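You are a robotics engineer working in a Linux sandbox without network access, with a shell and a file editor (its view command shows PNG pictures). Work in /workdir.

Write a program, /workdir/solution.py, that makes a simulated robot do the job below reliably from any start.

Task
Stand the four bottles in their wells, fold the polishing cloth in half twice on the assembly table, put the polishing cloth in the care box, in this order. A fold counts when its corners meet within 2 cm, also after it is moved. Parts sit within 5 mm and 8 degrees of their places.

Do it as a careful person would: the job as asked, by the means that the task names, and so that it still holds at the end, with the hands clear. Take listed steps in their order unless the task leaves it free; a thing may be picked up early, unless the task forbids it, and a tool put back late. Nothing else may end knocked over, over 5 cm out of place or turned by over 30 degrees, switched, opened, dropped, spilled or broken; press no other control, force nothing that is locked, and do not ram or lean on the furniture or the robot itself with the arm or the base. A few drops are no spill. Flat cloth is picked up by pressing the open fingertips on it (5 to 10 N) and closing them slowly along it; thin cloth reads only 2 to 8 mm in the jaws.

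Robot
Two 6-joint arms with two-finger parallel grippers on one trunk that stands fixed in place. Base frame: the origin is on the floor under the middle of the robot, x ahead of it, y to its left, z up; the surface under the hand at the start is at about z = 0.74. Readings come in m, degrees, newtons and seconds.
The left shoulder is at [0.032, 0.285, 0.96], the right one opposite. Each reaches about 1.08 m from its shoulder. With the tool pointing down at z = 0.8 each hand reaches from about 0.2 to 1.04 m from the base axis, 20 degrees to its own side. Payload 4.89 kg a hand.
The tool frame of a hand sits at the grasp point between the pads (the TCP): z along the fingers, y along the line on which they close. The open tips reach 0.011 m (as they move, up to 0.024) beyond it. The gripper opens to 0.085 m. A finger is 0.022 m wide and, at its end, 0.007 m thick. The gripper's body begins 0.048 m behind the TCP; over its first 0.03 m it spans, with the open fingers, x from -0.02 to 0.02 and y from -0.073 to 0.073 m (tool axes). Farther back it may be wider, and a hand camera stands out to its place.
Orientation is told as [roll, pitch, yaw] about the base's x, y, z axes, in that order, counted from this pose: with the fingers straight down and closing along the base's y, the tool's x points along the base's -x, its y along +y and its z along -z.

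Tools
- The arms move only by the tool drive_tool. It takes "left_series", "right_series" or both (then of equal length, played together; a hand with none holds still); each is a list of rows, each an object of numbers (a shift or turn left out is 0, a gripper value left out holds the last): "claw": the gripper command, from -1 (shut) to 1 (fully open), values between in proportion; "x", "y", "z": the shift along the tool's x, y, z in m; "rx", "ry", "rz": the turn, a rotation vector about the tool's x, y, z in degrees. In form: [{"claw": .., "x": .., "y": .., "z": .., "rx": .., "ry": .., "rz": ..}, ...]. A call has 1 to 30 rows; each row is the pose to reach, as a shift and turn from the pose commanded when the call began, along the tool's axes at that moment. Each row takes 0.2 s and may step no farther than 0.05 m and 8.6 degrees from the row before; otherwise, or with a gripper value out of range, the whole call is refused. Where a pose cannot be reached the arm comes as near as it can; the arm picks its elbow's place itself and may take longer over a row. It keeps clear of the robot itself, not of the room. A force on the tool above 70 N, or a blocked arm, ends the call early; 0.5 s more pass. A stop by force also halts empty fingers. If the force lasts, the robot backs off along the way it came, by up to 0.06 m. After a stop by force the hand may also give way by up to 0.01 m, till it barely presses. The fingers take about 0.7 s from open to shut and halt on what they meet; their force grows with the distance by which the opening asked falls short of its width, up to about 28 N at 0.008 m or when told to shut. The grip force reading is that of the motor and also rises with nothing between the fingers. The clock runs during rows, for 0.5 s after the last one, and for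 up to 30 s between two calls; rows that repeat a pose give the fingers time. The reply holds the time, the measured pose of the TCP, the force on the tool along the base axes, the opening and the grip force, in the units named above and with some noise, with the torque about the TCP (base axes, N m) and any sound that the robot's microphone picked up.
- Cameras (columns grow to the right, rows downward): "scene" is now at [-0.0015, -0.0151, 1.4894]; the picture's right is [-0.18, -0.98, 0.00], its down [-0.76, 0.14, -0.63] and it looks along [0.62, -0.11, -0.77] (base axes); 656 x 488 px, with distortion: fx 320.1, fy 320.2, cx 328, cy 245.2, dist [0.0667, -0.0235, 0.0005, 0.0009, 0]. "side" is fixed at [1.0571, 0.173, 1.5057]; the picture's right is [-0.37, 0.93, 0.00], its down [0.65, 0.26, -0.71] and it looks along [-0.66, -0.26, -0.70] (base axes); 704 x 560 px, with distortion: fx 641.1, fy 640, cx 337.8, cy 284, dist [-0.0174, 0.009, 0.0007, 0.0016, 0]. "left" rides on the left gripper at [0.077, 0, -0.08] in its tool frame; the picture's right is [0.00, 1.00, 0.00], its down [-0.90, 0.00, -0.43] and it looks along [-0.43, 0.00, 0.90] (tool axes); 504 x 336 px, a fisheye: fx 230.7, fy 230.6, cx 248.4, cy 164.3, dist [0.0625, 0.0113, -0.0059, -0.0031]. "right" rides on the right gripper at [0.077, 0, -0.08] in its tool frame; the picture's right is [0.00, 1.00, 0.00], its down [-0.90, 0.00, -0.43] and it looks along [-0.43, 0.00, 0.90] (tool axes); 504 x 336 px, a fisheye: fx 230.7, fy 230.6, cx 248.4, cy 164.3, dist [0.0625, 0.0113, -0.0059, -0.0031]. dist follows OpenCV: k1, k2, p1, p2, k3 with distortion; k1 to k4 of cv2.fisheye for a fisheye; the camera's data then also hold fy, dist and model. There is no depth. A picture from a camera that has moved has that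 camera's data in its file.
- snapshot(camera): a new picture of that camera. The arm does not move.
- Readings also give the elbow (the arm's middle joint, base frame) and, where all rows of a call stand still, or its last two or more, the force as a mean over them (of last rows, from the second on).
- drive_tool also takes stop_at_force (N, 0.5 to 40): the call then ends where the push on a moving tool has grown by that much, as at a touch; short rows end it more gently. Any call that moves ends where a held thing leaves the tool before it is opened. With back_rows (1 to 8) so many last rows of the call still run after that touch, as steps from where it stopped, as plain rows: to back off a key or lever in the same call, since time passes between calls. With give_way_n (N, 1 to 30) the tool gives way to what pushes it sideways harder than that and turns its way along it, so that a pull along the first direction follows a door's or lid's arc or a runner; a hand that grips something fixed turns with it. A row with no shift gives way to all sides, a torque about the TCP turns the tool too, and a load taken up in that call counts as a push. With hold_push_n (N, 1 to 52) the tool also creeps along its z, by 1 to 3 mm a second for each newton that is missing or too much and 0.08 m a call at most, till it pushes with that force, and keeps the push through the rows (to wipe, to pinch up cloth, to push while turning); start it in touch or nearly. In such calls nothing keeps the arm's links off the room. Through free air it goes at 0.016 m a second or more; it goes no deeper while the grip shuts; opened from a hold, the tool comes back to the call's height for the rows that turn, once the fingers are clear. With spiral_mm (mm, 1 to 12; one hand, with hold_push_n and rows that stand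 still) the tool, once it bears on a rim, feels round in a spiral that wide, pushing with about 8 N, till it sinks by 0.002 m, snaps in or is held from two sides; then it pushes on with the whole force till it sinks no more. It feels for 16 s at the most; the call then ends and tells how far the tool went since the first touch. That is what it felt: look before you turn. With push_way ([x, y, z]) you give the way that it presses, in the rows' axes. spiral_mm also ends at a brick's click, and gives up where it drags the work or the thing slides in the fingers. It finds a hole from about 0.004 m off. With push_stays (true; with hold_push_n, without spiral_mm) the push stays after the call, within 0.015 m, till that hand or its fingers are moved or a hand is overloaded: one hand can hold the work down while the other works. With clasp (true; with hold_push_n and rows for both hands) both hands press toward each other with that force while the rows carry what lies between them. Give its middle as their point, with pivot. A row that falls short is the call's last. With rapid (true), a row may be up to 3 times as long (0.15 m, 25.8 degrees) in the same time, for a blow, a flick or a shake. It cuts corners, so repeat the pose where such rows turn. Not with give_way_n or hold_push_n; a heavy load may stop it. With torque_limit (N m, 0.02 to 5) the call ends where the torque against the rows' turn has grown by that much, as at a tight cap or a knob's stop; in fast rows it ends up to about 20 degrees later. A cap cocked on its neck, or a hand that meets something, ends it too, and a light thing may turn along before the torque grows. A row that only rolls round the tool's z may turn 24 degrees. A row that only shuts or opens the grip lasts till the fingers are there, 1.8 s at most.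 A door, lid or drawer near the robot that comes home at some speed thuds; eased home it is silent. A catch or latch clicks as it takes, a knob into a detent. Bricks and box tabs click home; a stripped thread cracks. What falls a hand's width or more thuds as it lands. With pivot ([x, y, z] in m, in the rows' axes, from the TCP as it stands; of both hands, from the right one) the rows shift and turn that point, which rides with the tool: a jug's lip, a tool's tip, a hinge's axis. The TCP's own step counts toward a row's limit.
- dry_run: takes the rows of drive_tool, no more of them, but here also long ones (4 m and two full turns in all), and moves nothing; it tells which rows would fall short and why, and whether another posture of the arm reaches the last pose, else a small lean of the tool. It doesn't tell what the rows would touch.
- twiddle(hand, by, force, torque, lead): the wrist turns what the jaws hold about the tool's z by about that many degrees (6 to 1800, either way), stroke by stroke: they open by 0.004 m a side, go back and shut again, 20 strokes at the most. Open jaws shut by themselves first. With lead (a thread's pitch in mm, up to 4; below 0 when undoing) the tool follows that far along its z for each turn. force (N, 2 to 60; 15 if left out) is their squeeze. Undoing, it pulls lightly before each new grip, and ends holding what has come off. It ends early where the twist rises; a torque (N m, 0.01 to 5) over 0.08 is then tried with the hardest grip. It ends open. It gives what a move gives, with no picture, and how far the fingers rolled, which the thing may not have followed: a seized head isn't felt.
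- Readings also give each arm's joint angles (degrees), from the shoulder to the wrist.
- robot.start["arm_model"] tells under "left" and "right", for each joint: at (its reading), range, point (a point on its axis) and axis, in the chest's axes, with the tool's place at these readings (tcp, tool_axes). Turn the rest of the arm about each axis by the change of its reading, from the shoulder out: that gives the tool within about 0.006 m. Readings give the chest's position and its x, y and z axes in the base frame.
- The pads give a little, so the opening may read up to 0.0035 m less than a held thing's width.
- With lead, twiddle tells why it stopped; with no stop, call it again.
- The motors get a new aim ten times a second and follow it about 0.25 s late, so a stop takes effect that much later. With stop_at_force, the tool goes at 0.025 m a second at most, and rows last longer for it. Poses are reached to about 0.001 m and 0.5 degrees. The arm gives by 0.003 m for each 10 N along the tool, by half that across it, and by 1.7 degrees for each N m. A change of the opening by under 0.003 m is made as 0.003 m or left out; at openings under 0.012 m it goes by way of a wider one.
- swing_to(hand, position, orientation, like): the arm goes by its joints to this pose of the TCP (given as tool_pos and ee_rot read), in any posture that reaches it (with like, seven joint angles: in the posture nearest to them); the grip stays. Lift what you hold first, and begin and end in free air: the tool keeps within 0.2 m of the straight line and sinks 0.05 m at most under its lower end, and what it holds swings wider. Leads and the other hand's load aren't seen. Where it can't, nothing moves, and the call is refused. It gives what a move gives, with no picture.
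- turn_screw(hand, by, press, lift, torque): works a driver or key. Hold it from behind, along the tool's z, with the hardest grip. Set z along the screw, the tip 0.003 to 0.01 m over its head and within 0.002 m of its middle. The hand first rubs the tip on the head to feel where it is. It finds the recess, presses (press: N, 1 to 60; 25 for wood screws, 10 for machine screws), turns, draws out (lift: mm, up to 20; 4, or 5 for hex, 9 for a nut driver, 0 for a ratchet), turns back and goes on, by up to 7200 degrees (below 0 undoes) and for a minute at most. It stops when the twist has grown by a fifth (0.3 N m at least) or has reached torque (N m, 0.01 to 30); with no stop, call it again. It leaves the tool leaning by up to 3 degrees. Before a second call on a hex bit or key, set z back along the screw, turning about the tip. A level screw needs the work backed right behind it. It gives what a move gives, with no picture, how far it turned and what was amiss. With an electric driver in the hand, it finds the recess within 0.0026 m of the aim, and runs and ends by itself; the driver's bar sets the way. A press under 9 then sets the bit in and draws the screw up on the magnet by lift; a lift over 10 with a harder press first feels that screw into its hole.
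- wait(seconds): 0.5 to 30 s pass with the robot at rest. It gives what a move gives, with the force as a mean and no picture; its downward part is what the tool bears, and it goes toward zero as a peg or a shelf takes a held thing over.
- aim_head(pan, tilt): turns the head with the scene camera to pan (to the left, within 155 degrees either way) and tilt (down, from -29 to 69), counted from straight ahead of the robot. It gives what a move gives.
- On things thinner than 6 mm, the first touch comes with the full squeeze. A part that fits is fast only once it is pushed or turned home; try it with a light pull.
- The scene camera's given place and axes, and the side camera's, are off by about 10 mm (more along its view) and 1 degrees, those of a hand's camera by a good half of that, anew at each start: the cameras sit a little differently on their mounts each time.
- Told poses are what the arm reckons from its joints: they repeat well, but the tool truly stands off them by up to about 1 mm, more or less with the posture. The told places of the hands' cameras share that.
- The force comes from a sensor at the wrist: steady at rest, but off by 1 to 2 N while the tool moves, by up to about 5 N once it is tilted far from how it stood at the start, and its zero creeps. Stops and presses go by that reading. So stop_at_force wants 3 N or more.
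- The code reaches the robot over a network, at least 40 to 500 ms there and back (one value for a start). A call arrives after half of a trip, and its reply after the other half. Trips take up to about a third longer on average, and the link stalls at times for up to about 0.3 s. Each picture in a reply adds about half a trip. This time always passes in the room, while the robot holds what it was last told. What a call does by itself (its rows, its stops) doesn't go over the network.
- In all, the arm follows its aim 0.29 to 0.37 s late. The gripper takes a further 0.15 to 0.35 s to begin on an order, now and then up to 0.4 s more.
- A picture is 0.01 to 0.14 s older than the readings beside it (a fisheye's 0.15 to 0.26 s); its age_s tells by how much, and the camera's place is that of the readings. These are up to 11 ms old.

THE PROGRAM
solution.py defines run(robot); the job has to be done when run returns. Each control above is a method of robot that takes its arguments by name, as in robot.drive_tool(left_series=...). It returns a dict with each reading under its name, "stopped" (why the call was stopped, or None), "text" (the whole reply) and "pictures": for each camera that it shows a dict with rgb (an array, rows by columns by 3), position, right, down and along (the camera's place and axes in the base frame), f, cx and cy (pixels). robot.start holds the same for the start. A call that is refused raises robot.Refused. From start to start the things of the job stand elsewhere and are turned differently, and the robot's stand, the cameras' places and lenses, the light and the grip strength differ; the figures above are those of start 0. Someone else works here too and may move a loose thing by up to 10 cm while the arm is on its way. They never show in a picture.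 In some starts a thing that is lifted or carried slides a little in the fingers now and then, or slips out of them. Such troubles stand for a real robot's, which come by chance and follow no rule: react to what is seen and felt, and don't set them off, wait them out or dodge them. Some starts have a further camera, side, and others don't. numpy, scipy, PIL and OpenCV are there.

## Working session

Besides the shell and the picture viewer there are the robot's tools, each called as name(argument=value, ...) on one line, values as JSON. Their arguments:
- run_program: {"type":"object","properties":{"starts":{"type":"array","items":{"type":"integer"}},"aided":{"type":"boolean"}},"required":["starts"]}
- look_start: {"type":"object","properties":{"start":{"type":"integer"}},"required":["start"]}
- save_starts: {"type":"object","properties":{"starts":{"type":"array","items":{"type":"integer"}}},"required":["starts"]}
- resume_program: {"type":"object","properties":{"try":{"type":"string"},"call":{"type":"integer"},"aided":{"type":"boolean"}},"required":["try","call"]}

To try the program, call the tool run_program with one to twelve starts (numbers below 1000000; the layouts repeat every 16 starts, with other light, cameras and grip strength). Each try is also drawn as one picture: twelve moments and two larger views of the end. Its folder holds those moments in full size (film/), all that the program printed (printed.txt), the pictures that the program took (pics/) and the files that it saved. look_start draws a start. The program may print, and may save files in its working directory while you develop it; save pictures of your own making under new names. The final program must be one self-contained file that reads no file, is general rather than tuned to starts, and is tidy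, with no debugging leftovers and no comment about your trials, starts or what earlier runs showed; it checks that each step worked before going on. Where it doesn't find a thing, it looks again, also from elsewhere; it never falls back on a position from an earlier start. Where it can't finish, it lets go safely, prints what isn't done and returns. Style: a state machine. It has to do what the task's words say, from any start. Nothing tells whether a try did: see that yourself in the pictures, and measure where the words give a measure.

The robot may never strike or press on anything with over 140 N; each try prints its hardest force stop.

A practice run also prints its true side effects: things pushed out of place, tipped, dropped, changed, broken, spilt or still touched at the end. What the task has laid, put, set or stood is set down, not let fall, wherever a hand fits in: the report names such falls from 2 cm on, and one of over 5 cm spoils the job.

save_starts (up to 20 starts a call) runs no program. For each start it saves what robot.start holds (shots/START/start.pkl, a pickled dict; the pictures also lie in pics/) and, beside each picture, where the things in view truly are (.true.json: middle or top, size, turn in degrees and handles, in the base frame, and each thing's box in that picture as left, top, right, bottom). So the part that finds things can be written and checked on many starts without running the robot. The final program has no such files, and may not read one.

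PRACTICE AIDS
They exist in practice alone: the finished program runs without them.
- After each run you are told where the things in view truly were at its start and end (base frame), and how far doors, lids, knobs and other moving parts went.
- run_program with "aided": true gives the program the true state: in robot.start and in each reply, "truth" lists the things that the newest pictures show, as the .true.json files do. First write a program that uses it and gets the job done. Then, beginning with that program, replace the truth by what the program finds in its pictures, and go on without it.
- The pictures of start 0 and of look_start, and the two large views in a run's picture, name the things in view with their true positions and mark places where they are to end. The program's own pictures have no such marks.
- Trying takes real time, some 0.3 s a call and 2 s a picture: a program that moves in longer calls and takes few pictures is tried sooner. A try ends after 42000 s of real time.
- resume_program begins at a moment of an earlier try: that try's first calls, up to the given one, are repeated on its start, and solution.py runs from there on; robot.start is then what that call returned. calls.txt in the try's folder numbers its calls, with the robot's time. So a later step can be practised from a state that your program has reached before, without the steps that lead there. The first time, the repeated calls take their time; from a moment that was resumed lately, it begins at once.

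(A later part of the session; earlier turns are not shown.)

View /workdir/view/m.png

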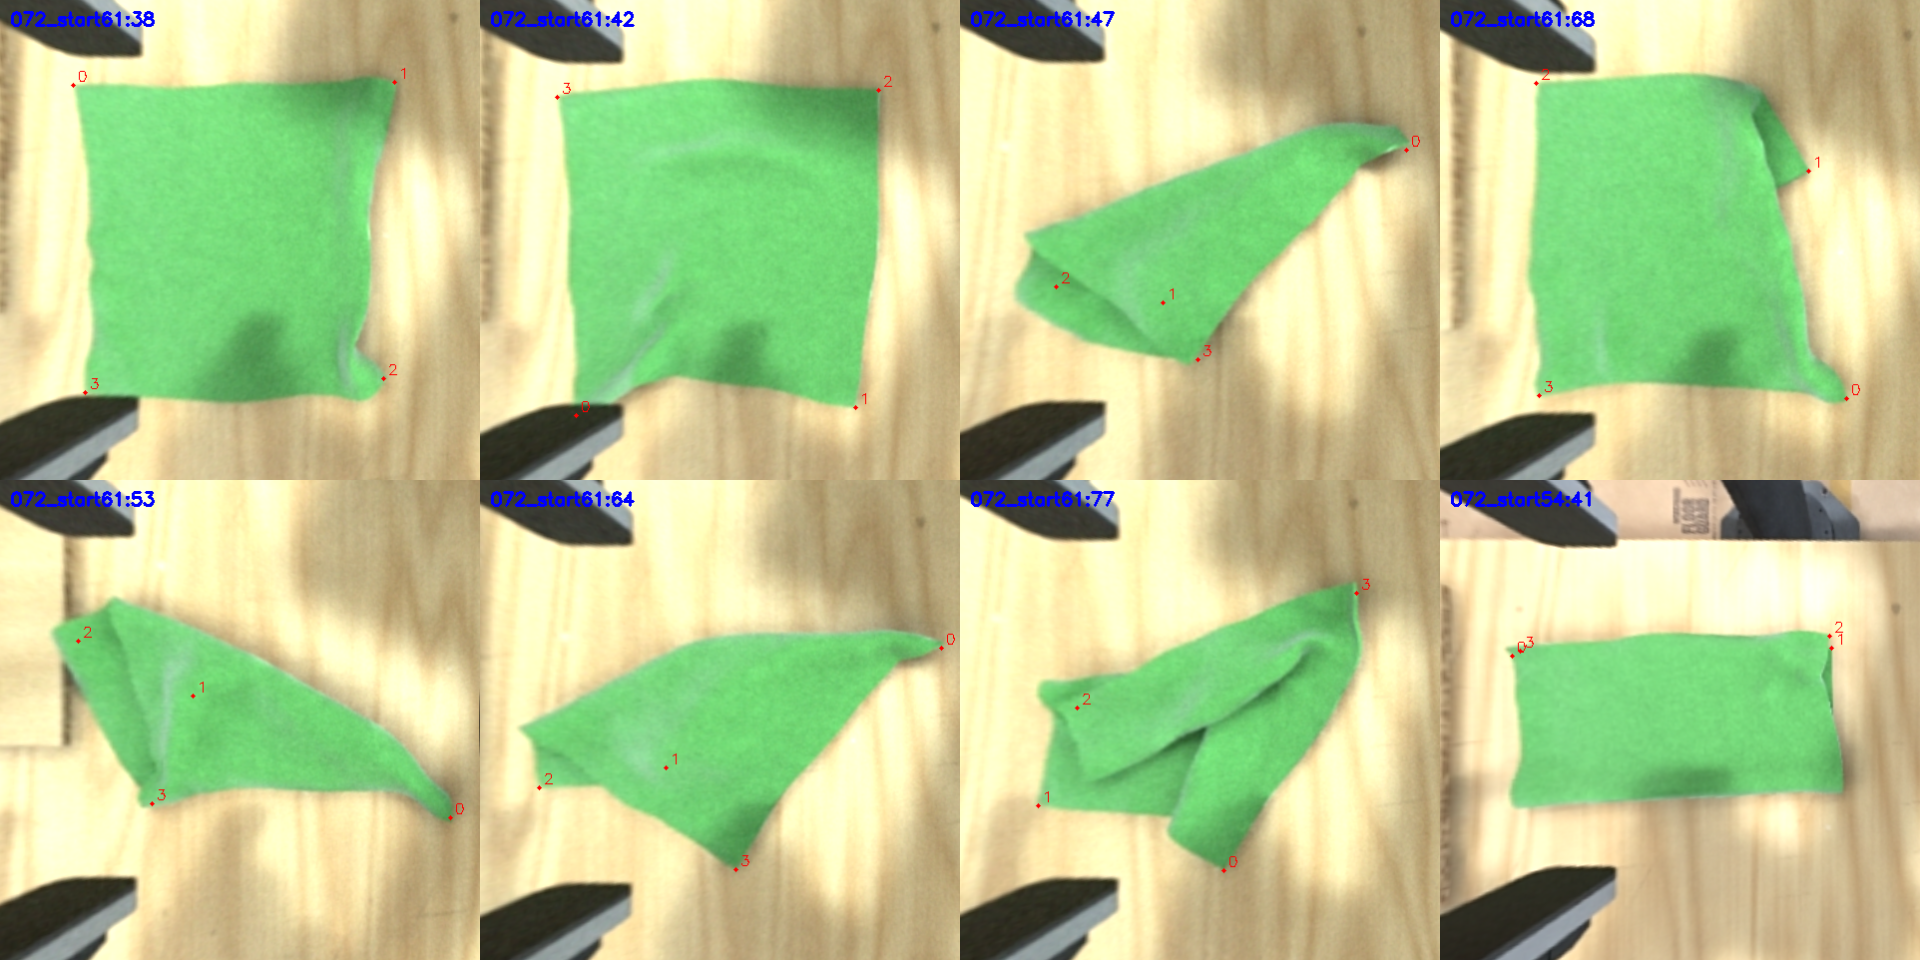

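```bash
cd /workdir; wc -l src/*.py; cat dev/build.sh; cat src/60_motion.py
```

```text
   163 src/10_geometry.py
   117 src/20_gripper.py
    72 src/30_shot.py
   355 src/40_bottles.py
   188 src/50_box.py
   108 src/55_cloth.py
   193 src/60_motion.py
   216 src/70_plan.py
   133 src/75_clothplan.py
   316 src/80_job.py
   352 src/85_clothjob.py
    80 src/99_run.py
  2293 total
#!/bin/bash
# usage: build.sh [extra files appended]
cd /workdir; for f in src/*.py; do cat $f; echo; echo; done | python3 -c "import sys; sys.stdout.write(sys.stdin.read().rstrip()+'\n')" > solution.py
for f in "$@"; do cat $f >> solution.py; done
python3 -B -c "import solution"; wc -l solution.py
# ---------------------------------------------------------------- the arms

class Arm:
    """The kinematics of one arm; the left one is the mirror image of the right."""

    UPPER, FORE, OFFSET, LINK, HAND = 0.425, 0.392, 0.127, 0.1, 0.242

    def __init__(self, name):
        self.name = name
        self.flip = np.ones(3) if name == "right" else MIRROR
        self.base = np.array([0.06, -0.42, 0.96]) * self.flip

    def _wrist(self, position, z):
        centre = position - self.HAND * z
        out = (centre - self.base) * self.flip
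        swing = bearing(out) - math.degrees(math.asin(min(1.0, self.OFFSET / max(np.hypot(*out[:2]), 1e-6))))
        across = heading(swing + 90) * self.flip
        return centre, across, unit(np.cross(z * self.flip, across * self.flip)) * self.flip

    def roll(self, position, frame):
        """The angle of the last joint."""
        link = self._wrist(position, frame[:, 2])[2]
        return math.degrees(math.atan2(np.cross(-link, frame[:, 0]) @ frame[:, 2], -link @ frame[:, 0]))

    def rolled(self, position, z, roll):
        """The tool frame along z in which the last joint has this angle."""
        x = turn(z, roll) @ -self._wrist(position, z)[2]
        return np.column_stack([x, np.cross(z, x), z])

    def reaches(self, position, frame, spare=0.012):
        """Whether the arm takes this pose within its joints' ranges, clear of the trunk and of itself."""
        centre, across, link = self._wrist(position, frame[:, 2])
        end = centre - self.LINK * link - self.OFFSET * across
        bent, from_trunk = frame[:, 2] @ across, min(math.hypot(*centre[:2]), math.hypot(*end[:2]))
        least = 0.22 if frame[2, 2] < -0.85 else 0.27
        return (least < np.linalg.norm(end - self.base) < self.UPPER + self.FORE - spare and abs(bent) < 0.93
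                and abs(self.roll(position, frame)) < 168 and from_trunk > 0.14
                and link[2] < (0.9 if from_trunk > 0.3 else 0.7)
                and (bent > -0.78 or self._off_forearm(position + HAND_CORNERS @ frame.T, end) > 0.082))

    def _off_forearm(self, points, end):
        """The least distance of the points from the middle line of the forearm that ends there."""
        span = np.linalg.norm(end - self.base)
        inward = (self.base - end) / span
        bend = math.acos(np.clip((span ** 2 + self.FORE ** 2 - self.UPPER ** 2) / (2 * span * self.FORE), -1, 1))
        forearm = math.cos(bend) * inward + math.sin(bend) * unit(UP - inward[2] * inward)
        offsets = points - end
        return np.linalg.norm(offsets - np.clip(offsets @ forearm, 0, self.FORE)[:, None] * forearm, axis=1).min()

    def links(self, position, frame):
        """Points on the wrist and the end of the forearm."""
        centre, across, link = self._wrist(position, frame[:, 2])
        corner = centre - self.LINK * link
        return np.vstack([centre + WRIST_DRUM @ frame_about(link).T, corner + FOREARM_DRUM @ frame_about(across).T])


LEFT, RIGHT = Arm("left"), Arm("right")
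WRIST_DRUM, FOREARM_DRUM = drum(0.046, (-0.15, 0.06), 0.03, 10), drum(0.05, (-0.19, 0.0), 0.03, 10)
HAND_CORNERS = np.array([[0, side * y, z] for side in (1, -1) for y, z in ((0.05, 0.01), (0.073, -0.045), (0.069, -0.095))]
                        + [[0.09, 0, -0.08], [0.1, 0, -0.11], [-0.062, 0, -0.11], [0, 0, -0.06], [0, 0, 0]])
HAND_BODY = np.vstack(palm_parts(0.012) + [
    drum(0.042, (-0.3, -0.1), 0.025, 12), block((-0.062, -0.04), (-0.02, 0.02), (-0.135, -0.088), 0.012),
    CAMERA_AT + block((-0.02, 0.02), (-0.018, 0.018), (-0.035, 0.004), 0.012) @ CAMERA_AXES.T])


@functools.lru_cache(maxsize=None)
def finger_points(width):
    return np.vstack(finger_parts(width, 0.011))


def between(arm, start, goal, step, turn_step):
    """Poses from start to goal, in small steps that keep the last joint within its range."""
    (p0, r0), (p1, r1) = start, goal
    spin = Rotation.from_matrix(r0.T @ r1).as_rotvec()
    roll0, roll1 = arm.roll(p0, r0), arm.roll(p1, r1)
    swing = Rotation.from_matrix(turn_onto(r0[:, 2], r1[:, 2])).as_rotvec()

    def direct(s):
        return p0 + s * (p1 - p0), r0 @ Rotation.from_rotvec(s * spin).as_matrix()

    def by_roll(s):
        p = p0 + s * (p1 - p0)
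        return p, arm.rolled(p, Rotation.from_rotvec(s * swing).apply(r0[:, 2]), roll0 + s * (roll1 - roll0))

    way = by_roll if math.degrees(np.linalg.norm(spin)) > 35 or abs(roll1 - roll0) > 120 else direct
    probe = [way(s) for s in np.linspace(0, 1, 9)]
    turned = 8 * max(angle_between_frames(a[1], b[1]) for a, b in zip(probe, probe[1:]))
    return way, max(1, math.ceil(np.linalg.norm(p1 - p0) / step), math.ceil(turned / turn_step))


class Trouble(Exception):
    """A step did not go as planned."""


class Rig:
    """Moves the robot, and keeps its last readings and the poses that it was told."""

    def __init__(self, robot):
        self.robot, self.reply = robot, robot.start
        self.told = {arm: self.pose(arm) for arm in (LEFT, RIGHT)}
        self.fix, self.tint = {}, {}

    def pose(self, arm):
        return np.array(self.reply[arm.name + "_tool_pos"]), rpy(*self.reply[arm.name + "_ee_rot"])

    def force(self, arm):
        return np.array(self.reply[arm.name + "_force"])

    def moment(self, arm):
        return np.array(self.reply[arm.name + "_moment"])

    def width(self, arm):
        return self.reply[arm.name + "_gripper_width"]

    def shifted(self, arm, shift):
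        return self.told[arm][0] + shift, self.told[arm][1]

    def rest(self, seconds=0.5):
        self.reply = self.robot.wait(seconds=seconds)

    def play(self, steps, **options):
        """Run, for each arm, a list of (position, frame, opening or None). Gives why it was stopped, or None."""
        turns = [angle_between_frames(self.told[arm][1], pose[1]) for arm, poses in steps.items() for pose in poses]
        most = 30 if max(turns, default=0) < 80 else 20
        for first in range(0, len(next(iter(steps.values()))), most):
            series = {}
            for arm, poses in steps.items():
                origin, axes = self.told[arm]
                series[arm.name + "_series"] = rows = []
                for position, frame, opening in poses[first:first + most]:
                    values = [*(position - origin) @ axes, *Rotation.from_matrix(axes.T @ frame).as_rotvec(degrees=True)]
                    rows.append(dict(zip(("x", "y", "z", "rx", "ry", "rz"), map(float, values))))
                    if opening is not None:
                        rows[-1]["claw"] = float(np.clip(2 * opening / OPEN - 1, -1, 1))
            self.reply = self.robot.drive_tool(**series, **options)
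            stopped = self.reply["stopped"]
            for arm, poses in steps.items():
                self.told[arm] = poses[first:first + most][-1][:2]
                if not stopped and np.linalg.norm(self.pose(arm)[0] - self.told[arm][0]) > 0.012:
                    stopped = f"the {arm.name} hand fell short"
            if stopped:
                self.told.update({arm: self.pose(arm) for arm in steps})
                return stopped
        return None

    def move(self, ways, step=0.045, turn_step=8.0, pause=0, **options):
        """Lead each arm through its waypoints, (position, frame[, opening]), all arms in time with each other."""
        here, steps = {arm: self.told[arm] for arm in ways}, {arm: [] for arm in ways}
        for goals in zip(*ways.values()):
            legs = [between(arm, here[arm], goal[:2], step, turn_step) for arm, goal in zip(ways, goals)]
            count = max(rows for _, rows in legs)
            if len(goals[0]) < 3 or goals[0][2] is None:
                count *= any(not np.allclose(a, b) for arm, goal in zip(ways, goals) for a, b in zip(here[arm], goal))
            for arm, goal, (way, _) in zip(ways, goals, legs):
                steps[arm] += [(*way((i + 1) / count), goal[2] if len(goal) > 2 else None) for i in range(count)]
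                here[arm] = goal[:2]
        return self.play({arm: poses + poses[-1:] * pause for arm, poses in steps.items()}, **options)

    def go(self, ways, **options):
        """A move through free air, which nothing should stop."""
        stopped = self.move(ways, **options)
        if stopped:
            raise Trouble(stopped)

    def trim(self, arm):
        """Take out what is left between the told and the measured pose of a hand at rest in free air."""
        goal, self.told[arm] = self.told[arm], self.pose(arm)
        self.go({arm: [goal]}, pause=1)

    def press(self, forces):
        """Raise or lower hands that touch something till each reads about this upward force."""
        for _ in range(4):
            excess = {arm: self.force(arm)[2] - force for arm, force in forces.items()}
            if max(map(abs, excess.values())) < 2.5:
                break
            self.move({arm: [self.shifted(arm, np.clip(excess[arm] / 2500, -0.002, 0.008) * UP)] for arm in forces})

    def grip(self, openings, lift=0.0):
        """Set these arms' openings, even if something comes loose on the way."""
        goals = {arm: (*self.shifted(arm, lift * UP), opening) for arm, opening in openings.items()}
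        for _ in range(3):
            stopped = self.play({arm: [goal] for arm, goal in goals.items()})
            if not stopped:
                return
            if "limit" in stopped:
                raise Trouble(stopped)
            goals = {arm: (*self.told[arm], opening) for arm, opening in openings.items()}

    def picture(self, arm):
        return self.robot.snapshot(camera=arm.name)["pictures"][arm.name]

    def shot(self, arm, picture=None):
        return Shot(picture or self.picture(arm), self.fix[arm], self.tint[arm], self.width(arm))
```

```bash
cd /workdir; cat src/80_job.py
```

```text
# ---------------------------------------------------------------- the job

MOST_STEPS, MOST_TROUBLES = 110, 10
PARK = {LEFT: (np.array([0.42, 0.5, 1.05]), rpy()), RIGHT: (np.array([0.45, -0.4, 1.05]), rpy())}
FIRST_LOOKS = [{LEFT: (np.array([x, 0.2, 1.08]), rpy(0, pitch, 0)), RIGHT: (np.array([x, -0.25, 1.08]), rpy(0, pitch, 0))}
               for x, pitch in ((0.6, 20), (0.5, 10), (0.68, 30))]


class Handling:
    """What the states share: the robot, what is known of the room, and ways to look and to get about."""

    def __init__(self, robot):
        self.rig, self.room = Rig(robot), Room()
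        self.mishaps = Trouble, robot.Refused, ValueError, IndexError, cv2.error
        self.kind = self.grasp = self.held = None
        self.cloth_at = self.outline = self.corners = None
        self.folds, self.lower, self.pinching = 0, [], []
        self.smooth = self.layered = self.stowed = False
        self.overview, self.tries = [], collections.Counter()

    def travel(self, arm, goal, opening=None, pause=0):
        """Take the hand, and a bottle that it holds, over what is in the way to the goal."""
        rig = self.rig
        load = self.held if arm is RIGHT else None
        width = max(rig.width(arm), opening or 0.0)
        way = route(self.room, arm, rig.told[arm], goal, width, load)
        if way is None:
            middle = at(arm.base + 0.62 * unit((goal[0] - arm.base) * [1, 1, 0]), 1.02)
            middle = middle, arm.rolled(middle, -UP, arm.roll(*goal))
            first = route(self.room, arm, rig.told[arm], middle, width, load, gap=0.004)
            second = route(self.room, arm, middle, goal, width, load, gap=0.004)
            if first is None or second is None:
                raise Trouble(f"no free way for the {arm.name} hand")
            way = first + second
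        rig.go({arm: [(*pose, None) for pose in way[:-1]] + [(*goal, opening)]}, pause=pause)

    def glide(self, goals, opening=None):
        """Take empty hands high over the table to their goals, and let them come to rest."""
        rig = self.rig
        rig.go({arm: [(at(position, max(position[2], CRUISE)), frame, width)
                      for (position, frame), width in ((rig.told[arm], None), (goal, opening))] + [goal]
                for arm, goal in goals.items()}, pause=1)

    def look(self, arm, spot, height, pitch=22.0):
        """A shot from about this height over the spot, or from as near to there as the arm reaches."""
        frame = rpy(0, pitch, 0)
        self.glide({arm: within_reach(arm, at(spot, height) - frame @ CAMERA_AT, frame)}, OPEN)
        return self.rig.shot(arm)

    def find_bottles(self, shots, kinds):
        """Update these bottles from the shots; one that isn't seen is forgotten."""
        room = self.room
        for kind in kinds:
            room.bottles.pop(kind.name, None)
        for kind in kinds:
            bottle = find_bottle(shots, kind, room)
            if bottle is not None:
                room.bottles[kind.name] = bottle

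    def look_over_table(self):
        """Look over the table from several places and find the box, the bottles and the cloth."""
        room = self.room
        side = room.box.point(-0.116, 0.22, 0.0)
        shots = [self.look(RIGHT, side + shift, 1.1) for shift in ([-0.06, 0.04, 0], [0.2, 0.02, 0], [0.1, -0.17, 0])]
        self.locate_box(shots)
        room.map_cloth(shots)
        self.find_bottles(shots, KINDS)
        for shift in ([-0.15, 0.0, 0], [0.0, 0.3, 0], [0.3, 0.15, 0], [0.0, -0.35, 0]):
            missing = [kind for kind in KINDS if kind.name not in room.bottles]
            if missing:
                shots += [self.look(RIGHT, side + shift + offset, 1.08) for offset in ([0, 0, 0], [0.08, -0.08, 0])]
                self.find_bottles(shots[-3:], missing)
        room.map_table(shots + self.overview[1:])
        room.map_cloth(shots)

    def locate_box(self, shots):
        """Fit the box by its empty wells or, if they are not where they were, search for it anew."""
        room = self.room
        empty = [kind for kind in KINDS if not self.placed(kind)]
        bottles = [room.bottles[kind.name] for kind in KINDS if kind not in empty]
        box, share = refine_box(shots, room.box, empty, bottles) if empty else (room.box, 0.0)
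        if share < 0.6:
            box = find_box(shots, bottles)
            if box is None:
                raise Trouble("the care box is not seen")
            if empty:
                box = refine_box(shots, box, empty, bottles)[0]
            elif np.linalg.norm(box.origin - room.box.origin) < 0.012:
                box = room.box
        if not any(room.bottles):
            room.board = box
        room.box = box

    def placed(self, kind):
        return kind.name in self.room.bottles and self.room.box.holds(self.room.bottles[kind.name])

    def bottles_stand(self, shot):
        """Whether each bottle stands in its well, by the shot or, where that leaves a doubt, by a wider look."""
        room = self.room
        if not all(rate_bottle([Evidence(shot, kind, room.others(kind))], Bottle(kind, room.box.well(kind), UP)).match > 0.3
                   for kind in KINDS):
            self.look_over_table()
        return all(map(self.placed, KINDS))

    def check_hold(self):
        """See that the bottle is in the fingers and, if it has slid there, how it now sits."""
        rig, held = self.rig, self.held
        if abs(rig.width(RIGHT) - 2 * held.kind.radius + 0.001) > 0.0045:
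            raise Trouble(f"the {held.kind.name} bottle is not held by its body")
        found = find_held(rig.shot(RIGHT, in_tool_frame(rig.picture(RIGHT))), held)
        if found.match > 0.6 and (np.linalg.norm(found.foot - held.foot) > 0.008 or angle(found.axis, held.axis) > 5):
            self.held = found

    def let_go(self, opening, retreat):
        """Open the right hand, and leave the bottle where it now is."""
        rig = self.rig
        self.room.bottles[self.kind.name] = from_tool(self.held, rig.pose(RIGHT))
        rig.grip({RIGHT: opening})
        self.held = None
        rig.go({RIGHT: [rig.shifted(RIGHT, shift) for shift in retreat]}, pause=1)


class BottleStates(Handling):

    def calibrate(self):
        """Learn each hand camera's mount error and colour cast, and find the care box."""
        rig, room = self.rig, self.room
        for looks in FIRST_LOOKS:
            rig.go({arm: [(at(rig.told[arm][0], max(1.05, rig.told[arm][0][2])), rig.told[arm][1], OPEN), (*pose, OPEN)]
                    for arm, pose in looks.items()}, pause=2)
            pictures = {arm: rig.picture(arm) for arm in looks}
            for arm, picture in pictures.items():
                if rig.fix.get(arm) is None:
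                    rig.fix[arm], rig.tint[arm] = calibrate_mount(picture), wood_tint(picture)
            if all(fix is not None for fix in rig.fix.values()):
                self.overview = [rig.shot(arm, pictures[arm]) for arm in (RIGHT, LEFT)]
                room.box = room.board = find_box(self.overview)
                if room.box is not None:
                    room.map_table(self.overview)
                    rig.go({LEFT: [PARK[LEFT]]})
                    return self.survey
        raise Trouble("the care box or the robot's own fingers are not seen")

    def survey(self):
        """Find out where everything is."""
        self.look_over_table()
        return self.choose_bottle

    def choose_bottle(self):
        """Pick the bottle that is easiest to take next, standing ones first; after a miss, pick another way."""
        room = self.room
        left = [kind for kind in KINDS if not self.placed(kind)]
        if not left:
            return self.check_result if self.stowed else self.find_cloth
        choices = []
        for kind in left:
            if kind.name in room.bottles:
                ways, misses = grasps(room, room.bottles[kind.name]), max(0, self.tries[kind] - 1)
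                for grasp in ways[2 * misses % max(len(ways), 1):][:6]:
                    direct = grasp.slant == 0 or grasp.slant < 90 and upright_place(room, grasp.held, grasp.pose)
                    merit = grasp.merit + 0.02 * (grasp.slant == 0) + 0.03 * bool(direct) + 0.05 * kind.height
                    choices.append((merit - 0.02 * misses, kind, grasp))
                    if direct:
                        break
        if not choices:
            return self.make_room
        _, self.kind, self.grasp = max(choices, key=lambda choice: choice[0])
        return self.take_bottle

    def make_room(self):
        """Where the fingers fit beside no bottle, slide a lying one away from what hems it in."""
        rig, room = self.rig, self.room
        slide = best_slide(room, [kind for kind in KINDS if kind.name in room.bottles and not self.placed(kind)])
        if slide is None:
            raise Trouble("no bottle that is left is seen within reach")
        self.kind, (position, frame), shift = slide
        bottle = room.bottles[self.kind.name]
        self.travel(RIGHT, (position + 0.06 * UP, frame), 1.5 * self.kind.radius, pause=3)
        seen = self.see_bottle(bottle)
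        if seen is not None:
            position = position + (seen.middle - bottle.middle) * [1, 1, 0]
            rig.go({RIGHT: [(position + 0.012 * UP, frame)]})
            idle = rig.force(RIGHT)[2]
            if rig.move({RIGHT: [(position - 0.006 * UP, frame)]}, step=0.004, stop_at_force=3):
                rig.press({RIGHT: idle + 7.0})
                rig.go({RIGHT: [rig.shifted(RIGHT, shift)]}, step=0.008, pause=1)
            rig.move({RIGHT: [rig.shifted(RIGHT, 0.06 * UP)]}, step=0.02)
        return self.survey

    def see_bottle(self, bottle):
        """The bottle as the right hand sees it from close by; None if it or another one has moved."""
        shot = self.rig.shot(RIGHT)
        evidence = [Evidence(shot, bottle.kind, self.room.others(bottle.kind))]
        seen = rate_bottle(evidence, bottle) if 8 < bottle.tilt < 82 else settle_bottle(evidence, bottle)
        moved = seen.match < 0.5 or np.linalg.norm(seen.middle - bottle.middle) > 0.012 or self.others_moved(shot)
        return None if moved else seen

    def take_bottle(self):
        """Look at the bottle from right over it, then grip and lift it."""
        rig, room, kind, grasp = self.rig, self.room, self.kind, self.grasp
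        self.tries[kind] += 1
        bottle = room.bottles[kind.name]
        top = bottle.place(np.vstack([kind.body, kind.cap]))[:, 2].max()
        hover = at(grasp.pose[0], top + 0.05), grasp.pose[1]
        self.travel(RIGHT, hover, grasp.width, pause=3)
        seen = self.see_bottle(bottle)
        if seen is None:
            return self.survey
        room.bottles[kind.name] = seen
        frame = turn_onto(bottle.axis, seen.axis) @ grasp.pose[1]
        position = pose_for(grasp.held, frame, seen.foot)[0]
        rig.go({RIGHT: [(at(position, top + 0.035), frame)]})
        if rig.move({RIGHT: [(position, frame)]}, step=0.02, stop_at_force=5):
            raise Trouble(f"the hand met something at the {kind.name} bottle")
        rig.grip({RIGHT: 0.0})
        self.held, grasp.pose = grasp.held, (position, frame)
        rig.go({RIGHT: [rig.shifted(RIGHT, 0.035 * UP)]}, step=0.02, pause=1)
        self.check_hold()
        return self.insert_bottle if grasp.slant == 0 else self.set_bottle_down

    def others_moved(self, shot):
        """Whether a loose bottle that should show clearly in the shot is no longer there."""
        for other in self.room.others(self.kind):
            if not self.placed(other.kind) and np.linalg.norm(other.middle - shot.lens.place) < 0.3:
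                evidence = Evidence(shot, other.kind, self.room.others(other.kind))
                shows = sample(evidence.known, shot.lens.project(other.place(other.kind.body))).mean()
                if shows > 0.8 and fit_bottle([evidence], other, np.eye(3)[:2], []).match < 0.2:
                    return True
        return False

    def set_bottle_down(self):
        """Stand the held bottle on a free spot or, failing that, lay it where it can be taken better."""
        rig, room = self.rig, self.room
        goal = upright_place(room, self.held, rig.told[RIGHT]) if self.grasp.slant < 90 else None
        upright = goal is not None
        goal = goal or lying_place(room, self.held, rig.told[RIGHT])
        if goal is None:
            raise Trouble(f"no free place for the {self.kind.name} bottle")
        aim = from_tool(self.held, goal)
        self.travel(RIGHT, (goal[0] + 0.025 * UP, goal[1]), pause=1)
        self.check_hold()
        frame = turn_onto(goal[1] @ self.held.axis, aim.axis) @ goal[1]
        position = pose_for(self.held, frame, aim.foot)[0]
        rig.go({RIGHT: [(position + 0.012 * UP, frame)]}, step=0.02)
        rig.move({RIGHT: [(position - 0.006 * UP, frame)]}, step=0.004, stop_at_force=3)
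        back = -0.05 * frame[:, 2]
        self.let_go(OPEN if upright else self.grasp.width, [back, back + 0.05 * UP])
        self.room.bottles[self.kind.name] = aim
        self.tries[self.kind] -= upright
        return self.choose_bottle

    def insert_bottle(self):
        """Carry the held bottle over its well, look at both, and lower it in."""
        rig, room, kind = self.rig, self.room, self.kind
        frame = well_frame(room, self.held, rig.told[RIGHT])
        if frame is None:
            raise Trouble(f"no room for the hand at the {kind.name} well")
        peek = room.box.well(kind, BLOCK_TOP + 0.075) - 0.03 * frame[:, 0]
        while clearance(room, RIGHT, pose_for(self.held, frame, peek), rig.width(RIGHT), kind, self.held) < 0.012:
            peek = peek + 0.01 * UP
        self.travel(RIGHT, pose_for(self.held, frame, peek), pause=2)
        self.check_hold()
        shot = rig.shot(RIGHT)
        in_view = room.others(kind) + [from_tool(self.held, rig.pose(RIGHT))]
        empty = [k for k in KINDS if not self.placed(k)]
        box, share = refine_box([shot], room.box, empty, in_view)
        if share < 0.55:
            box = find_box([shot], in_view)
            if box is not None:
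                box, share = refine_box([shot], box, empty, in_view)
            if share < 0.55:
                raise Trouble(f"the {kind.name} well is not seen")
        shift = box.well(kind) - room.box.well(kind)
        for other in room.others(kind):
            if self.placed(other.kind):
                room.bottles[other.kind.name] = Bottle(other.kind, box.well(other.kind), UP)
        room.box = box
        if np.linalg.norm(shift) > 0.008:
            return self.insert_bottle
        well = refine_box([shot], box, [kind], in_view, spans=(1.5,))[0].well(kind)
        frame = turn_onto(frame @ self.held.axis, UP) @ frame
        rig.go({RIGHT: [pose_for(self.held, frame, at(well, z)) for z in (peek[2], BLOCK_TOP + 0.009)]}, pause=2)
        rig.trim(RIGHT)
        self.lower_into_well()
        top = BOX_FLOOR + kind.height
        self.let_go(2 * kind.radius + 0.009, [(max(top, BOX_FLOOR + 0.124) + 0.045 - rig.told[RIGHT][0][2]) * UP])
        return self.check_well

    def lower_into_well(self):
        """Go down till the bottle stands on the box's floor; where it meets the rim, feel on which side."""
        rig = self.rig
        idle = rig.force(RIGHT), rig.moment(RIGHT)
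        for attempt in range(6):
            foot = from_tool(self.held, rig.pose(RIGHT)).foot
            rig.move({RIGHT: [rig.shifted(RIGHT, (BOX_FLOOR - 0.006 - foot[2]) * UP)]}, step=0.005, stop_at_force=5)
            foot = from_tool(self.held, rig.pose(RIGHT)).foot
            if foot[2] < BOX_FLOOR + 0.005:
                return
            rig.move({RIGHT: [rig.shifted(RIGHT, -0.0025 * UP)]}, pause=2)
            force, moment = rig.force(RIGHT) - idle[0], rig.moment(RIGHT) - idle[1]
            lever = foot - rig.pose(RIGHT)[0]
            if force[2] > 2 and foot[2] < BLOCK_TOP - 0.012 and np.hypot(*force[:2]) < 0.3 * force[2]:
                return
            if foot[2] > BLOCK_TOP - 0.012 and force[2] > 2:
                away = unit(np.cross(moment - np.cross(lever, force), UP))
                rig.go({RIGHT: [rig.shifted(RIGHT, 0.006 * UP), rig.shifted(RIGHT, 0.006 * UP + 0.002 * away)]})
            else:
                rig.move({RIGHT: [rig.shifted(RIGHT, np.clip(force * [1, 1, 0] * 0.0002, -0.0015, 0.0015))]})
        raise Trouble(f"the {self.kind.name} bottle does not go into its well")

    def check_well(self):
        """See from above that the bottle stands in its well."""
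        room, kind = self.room, self.kind
        evidence = [Evidence(self.rig.shot(RIGHT), kind, room.others(kind))]
        room.bottles[kind.name] = rate_bottle(evidence, Bottle(kind, room.box.well(kind), UP))
        return self.choose_bottle if room.bottles[kind.name].match > 0.35 else self.survey
```

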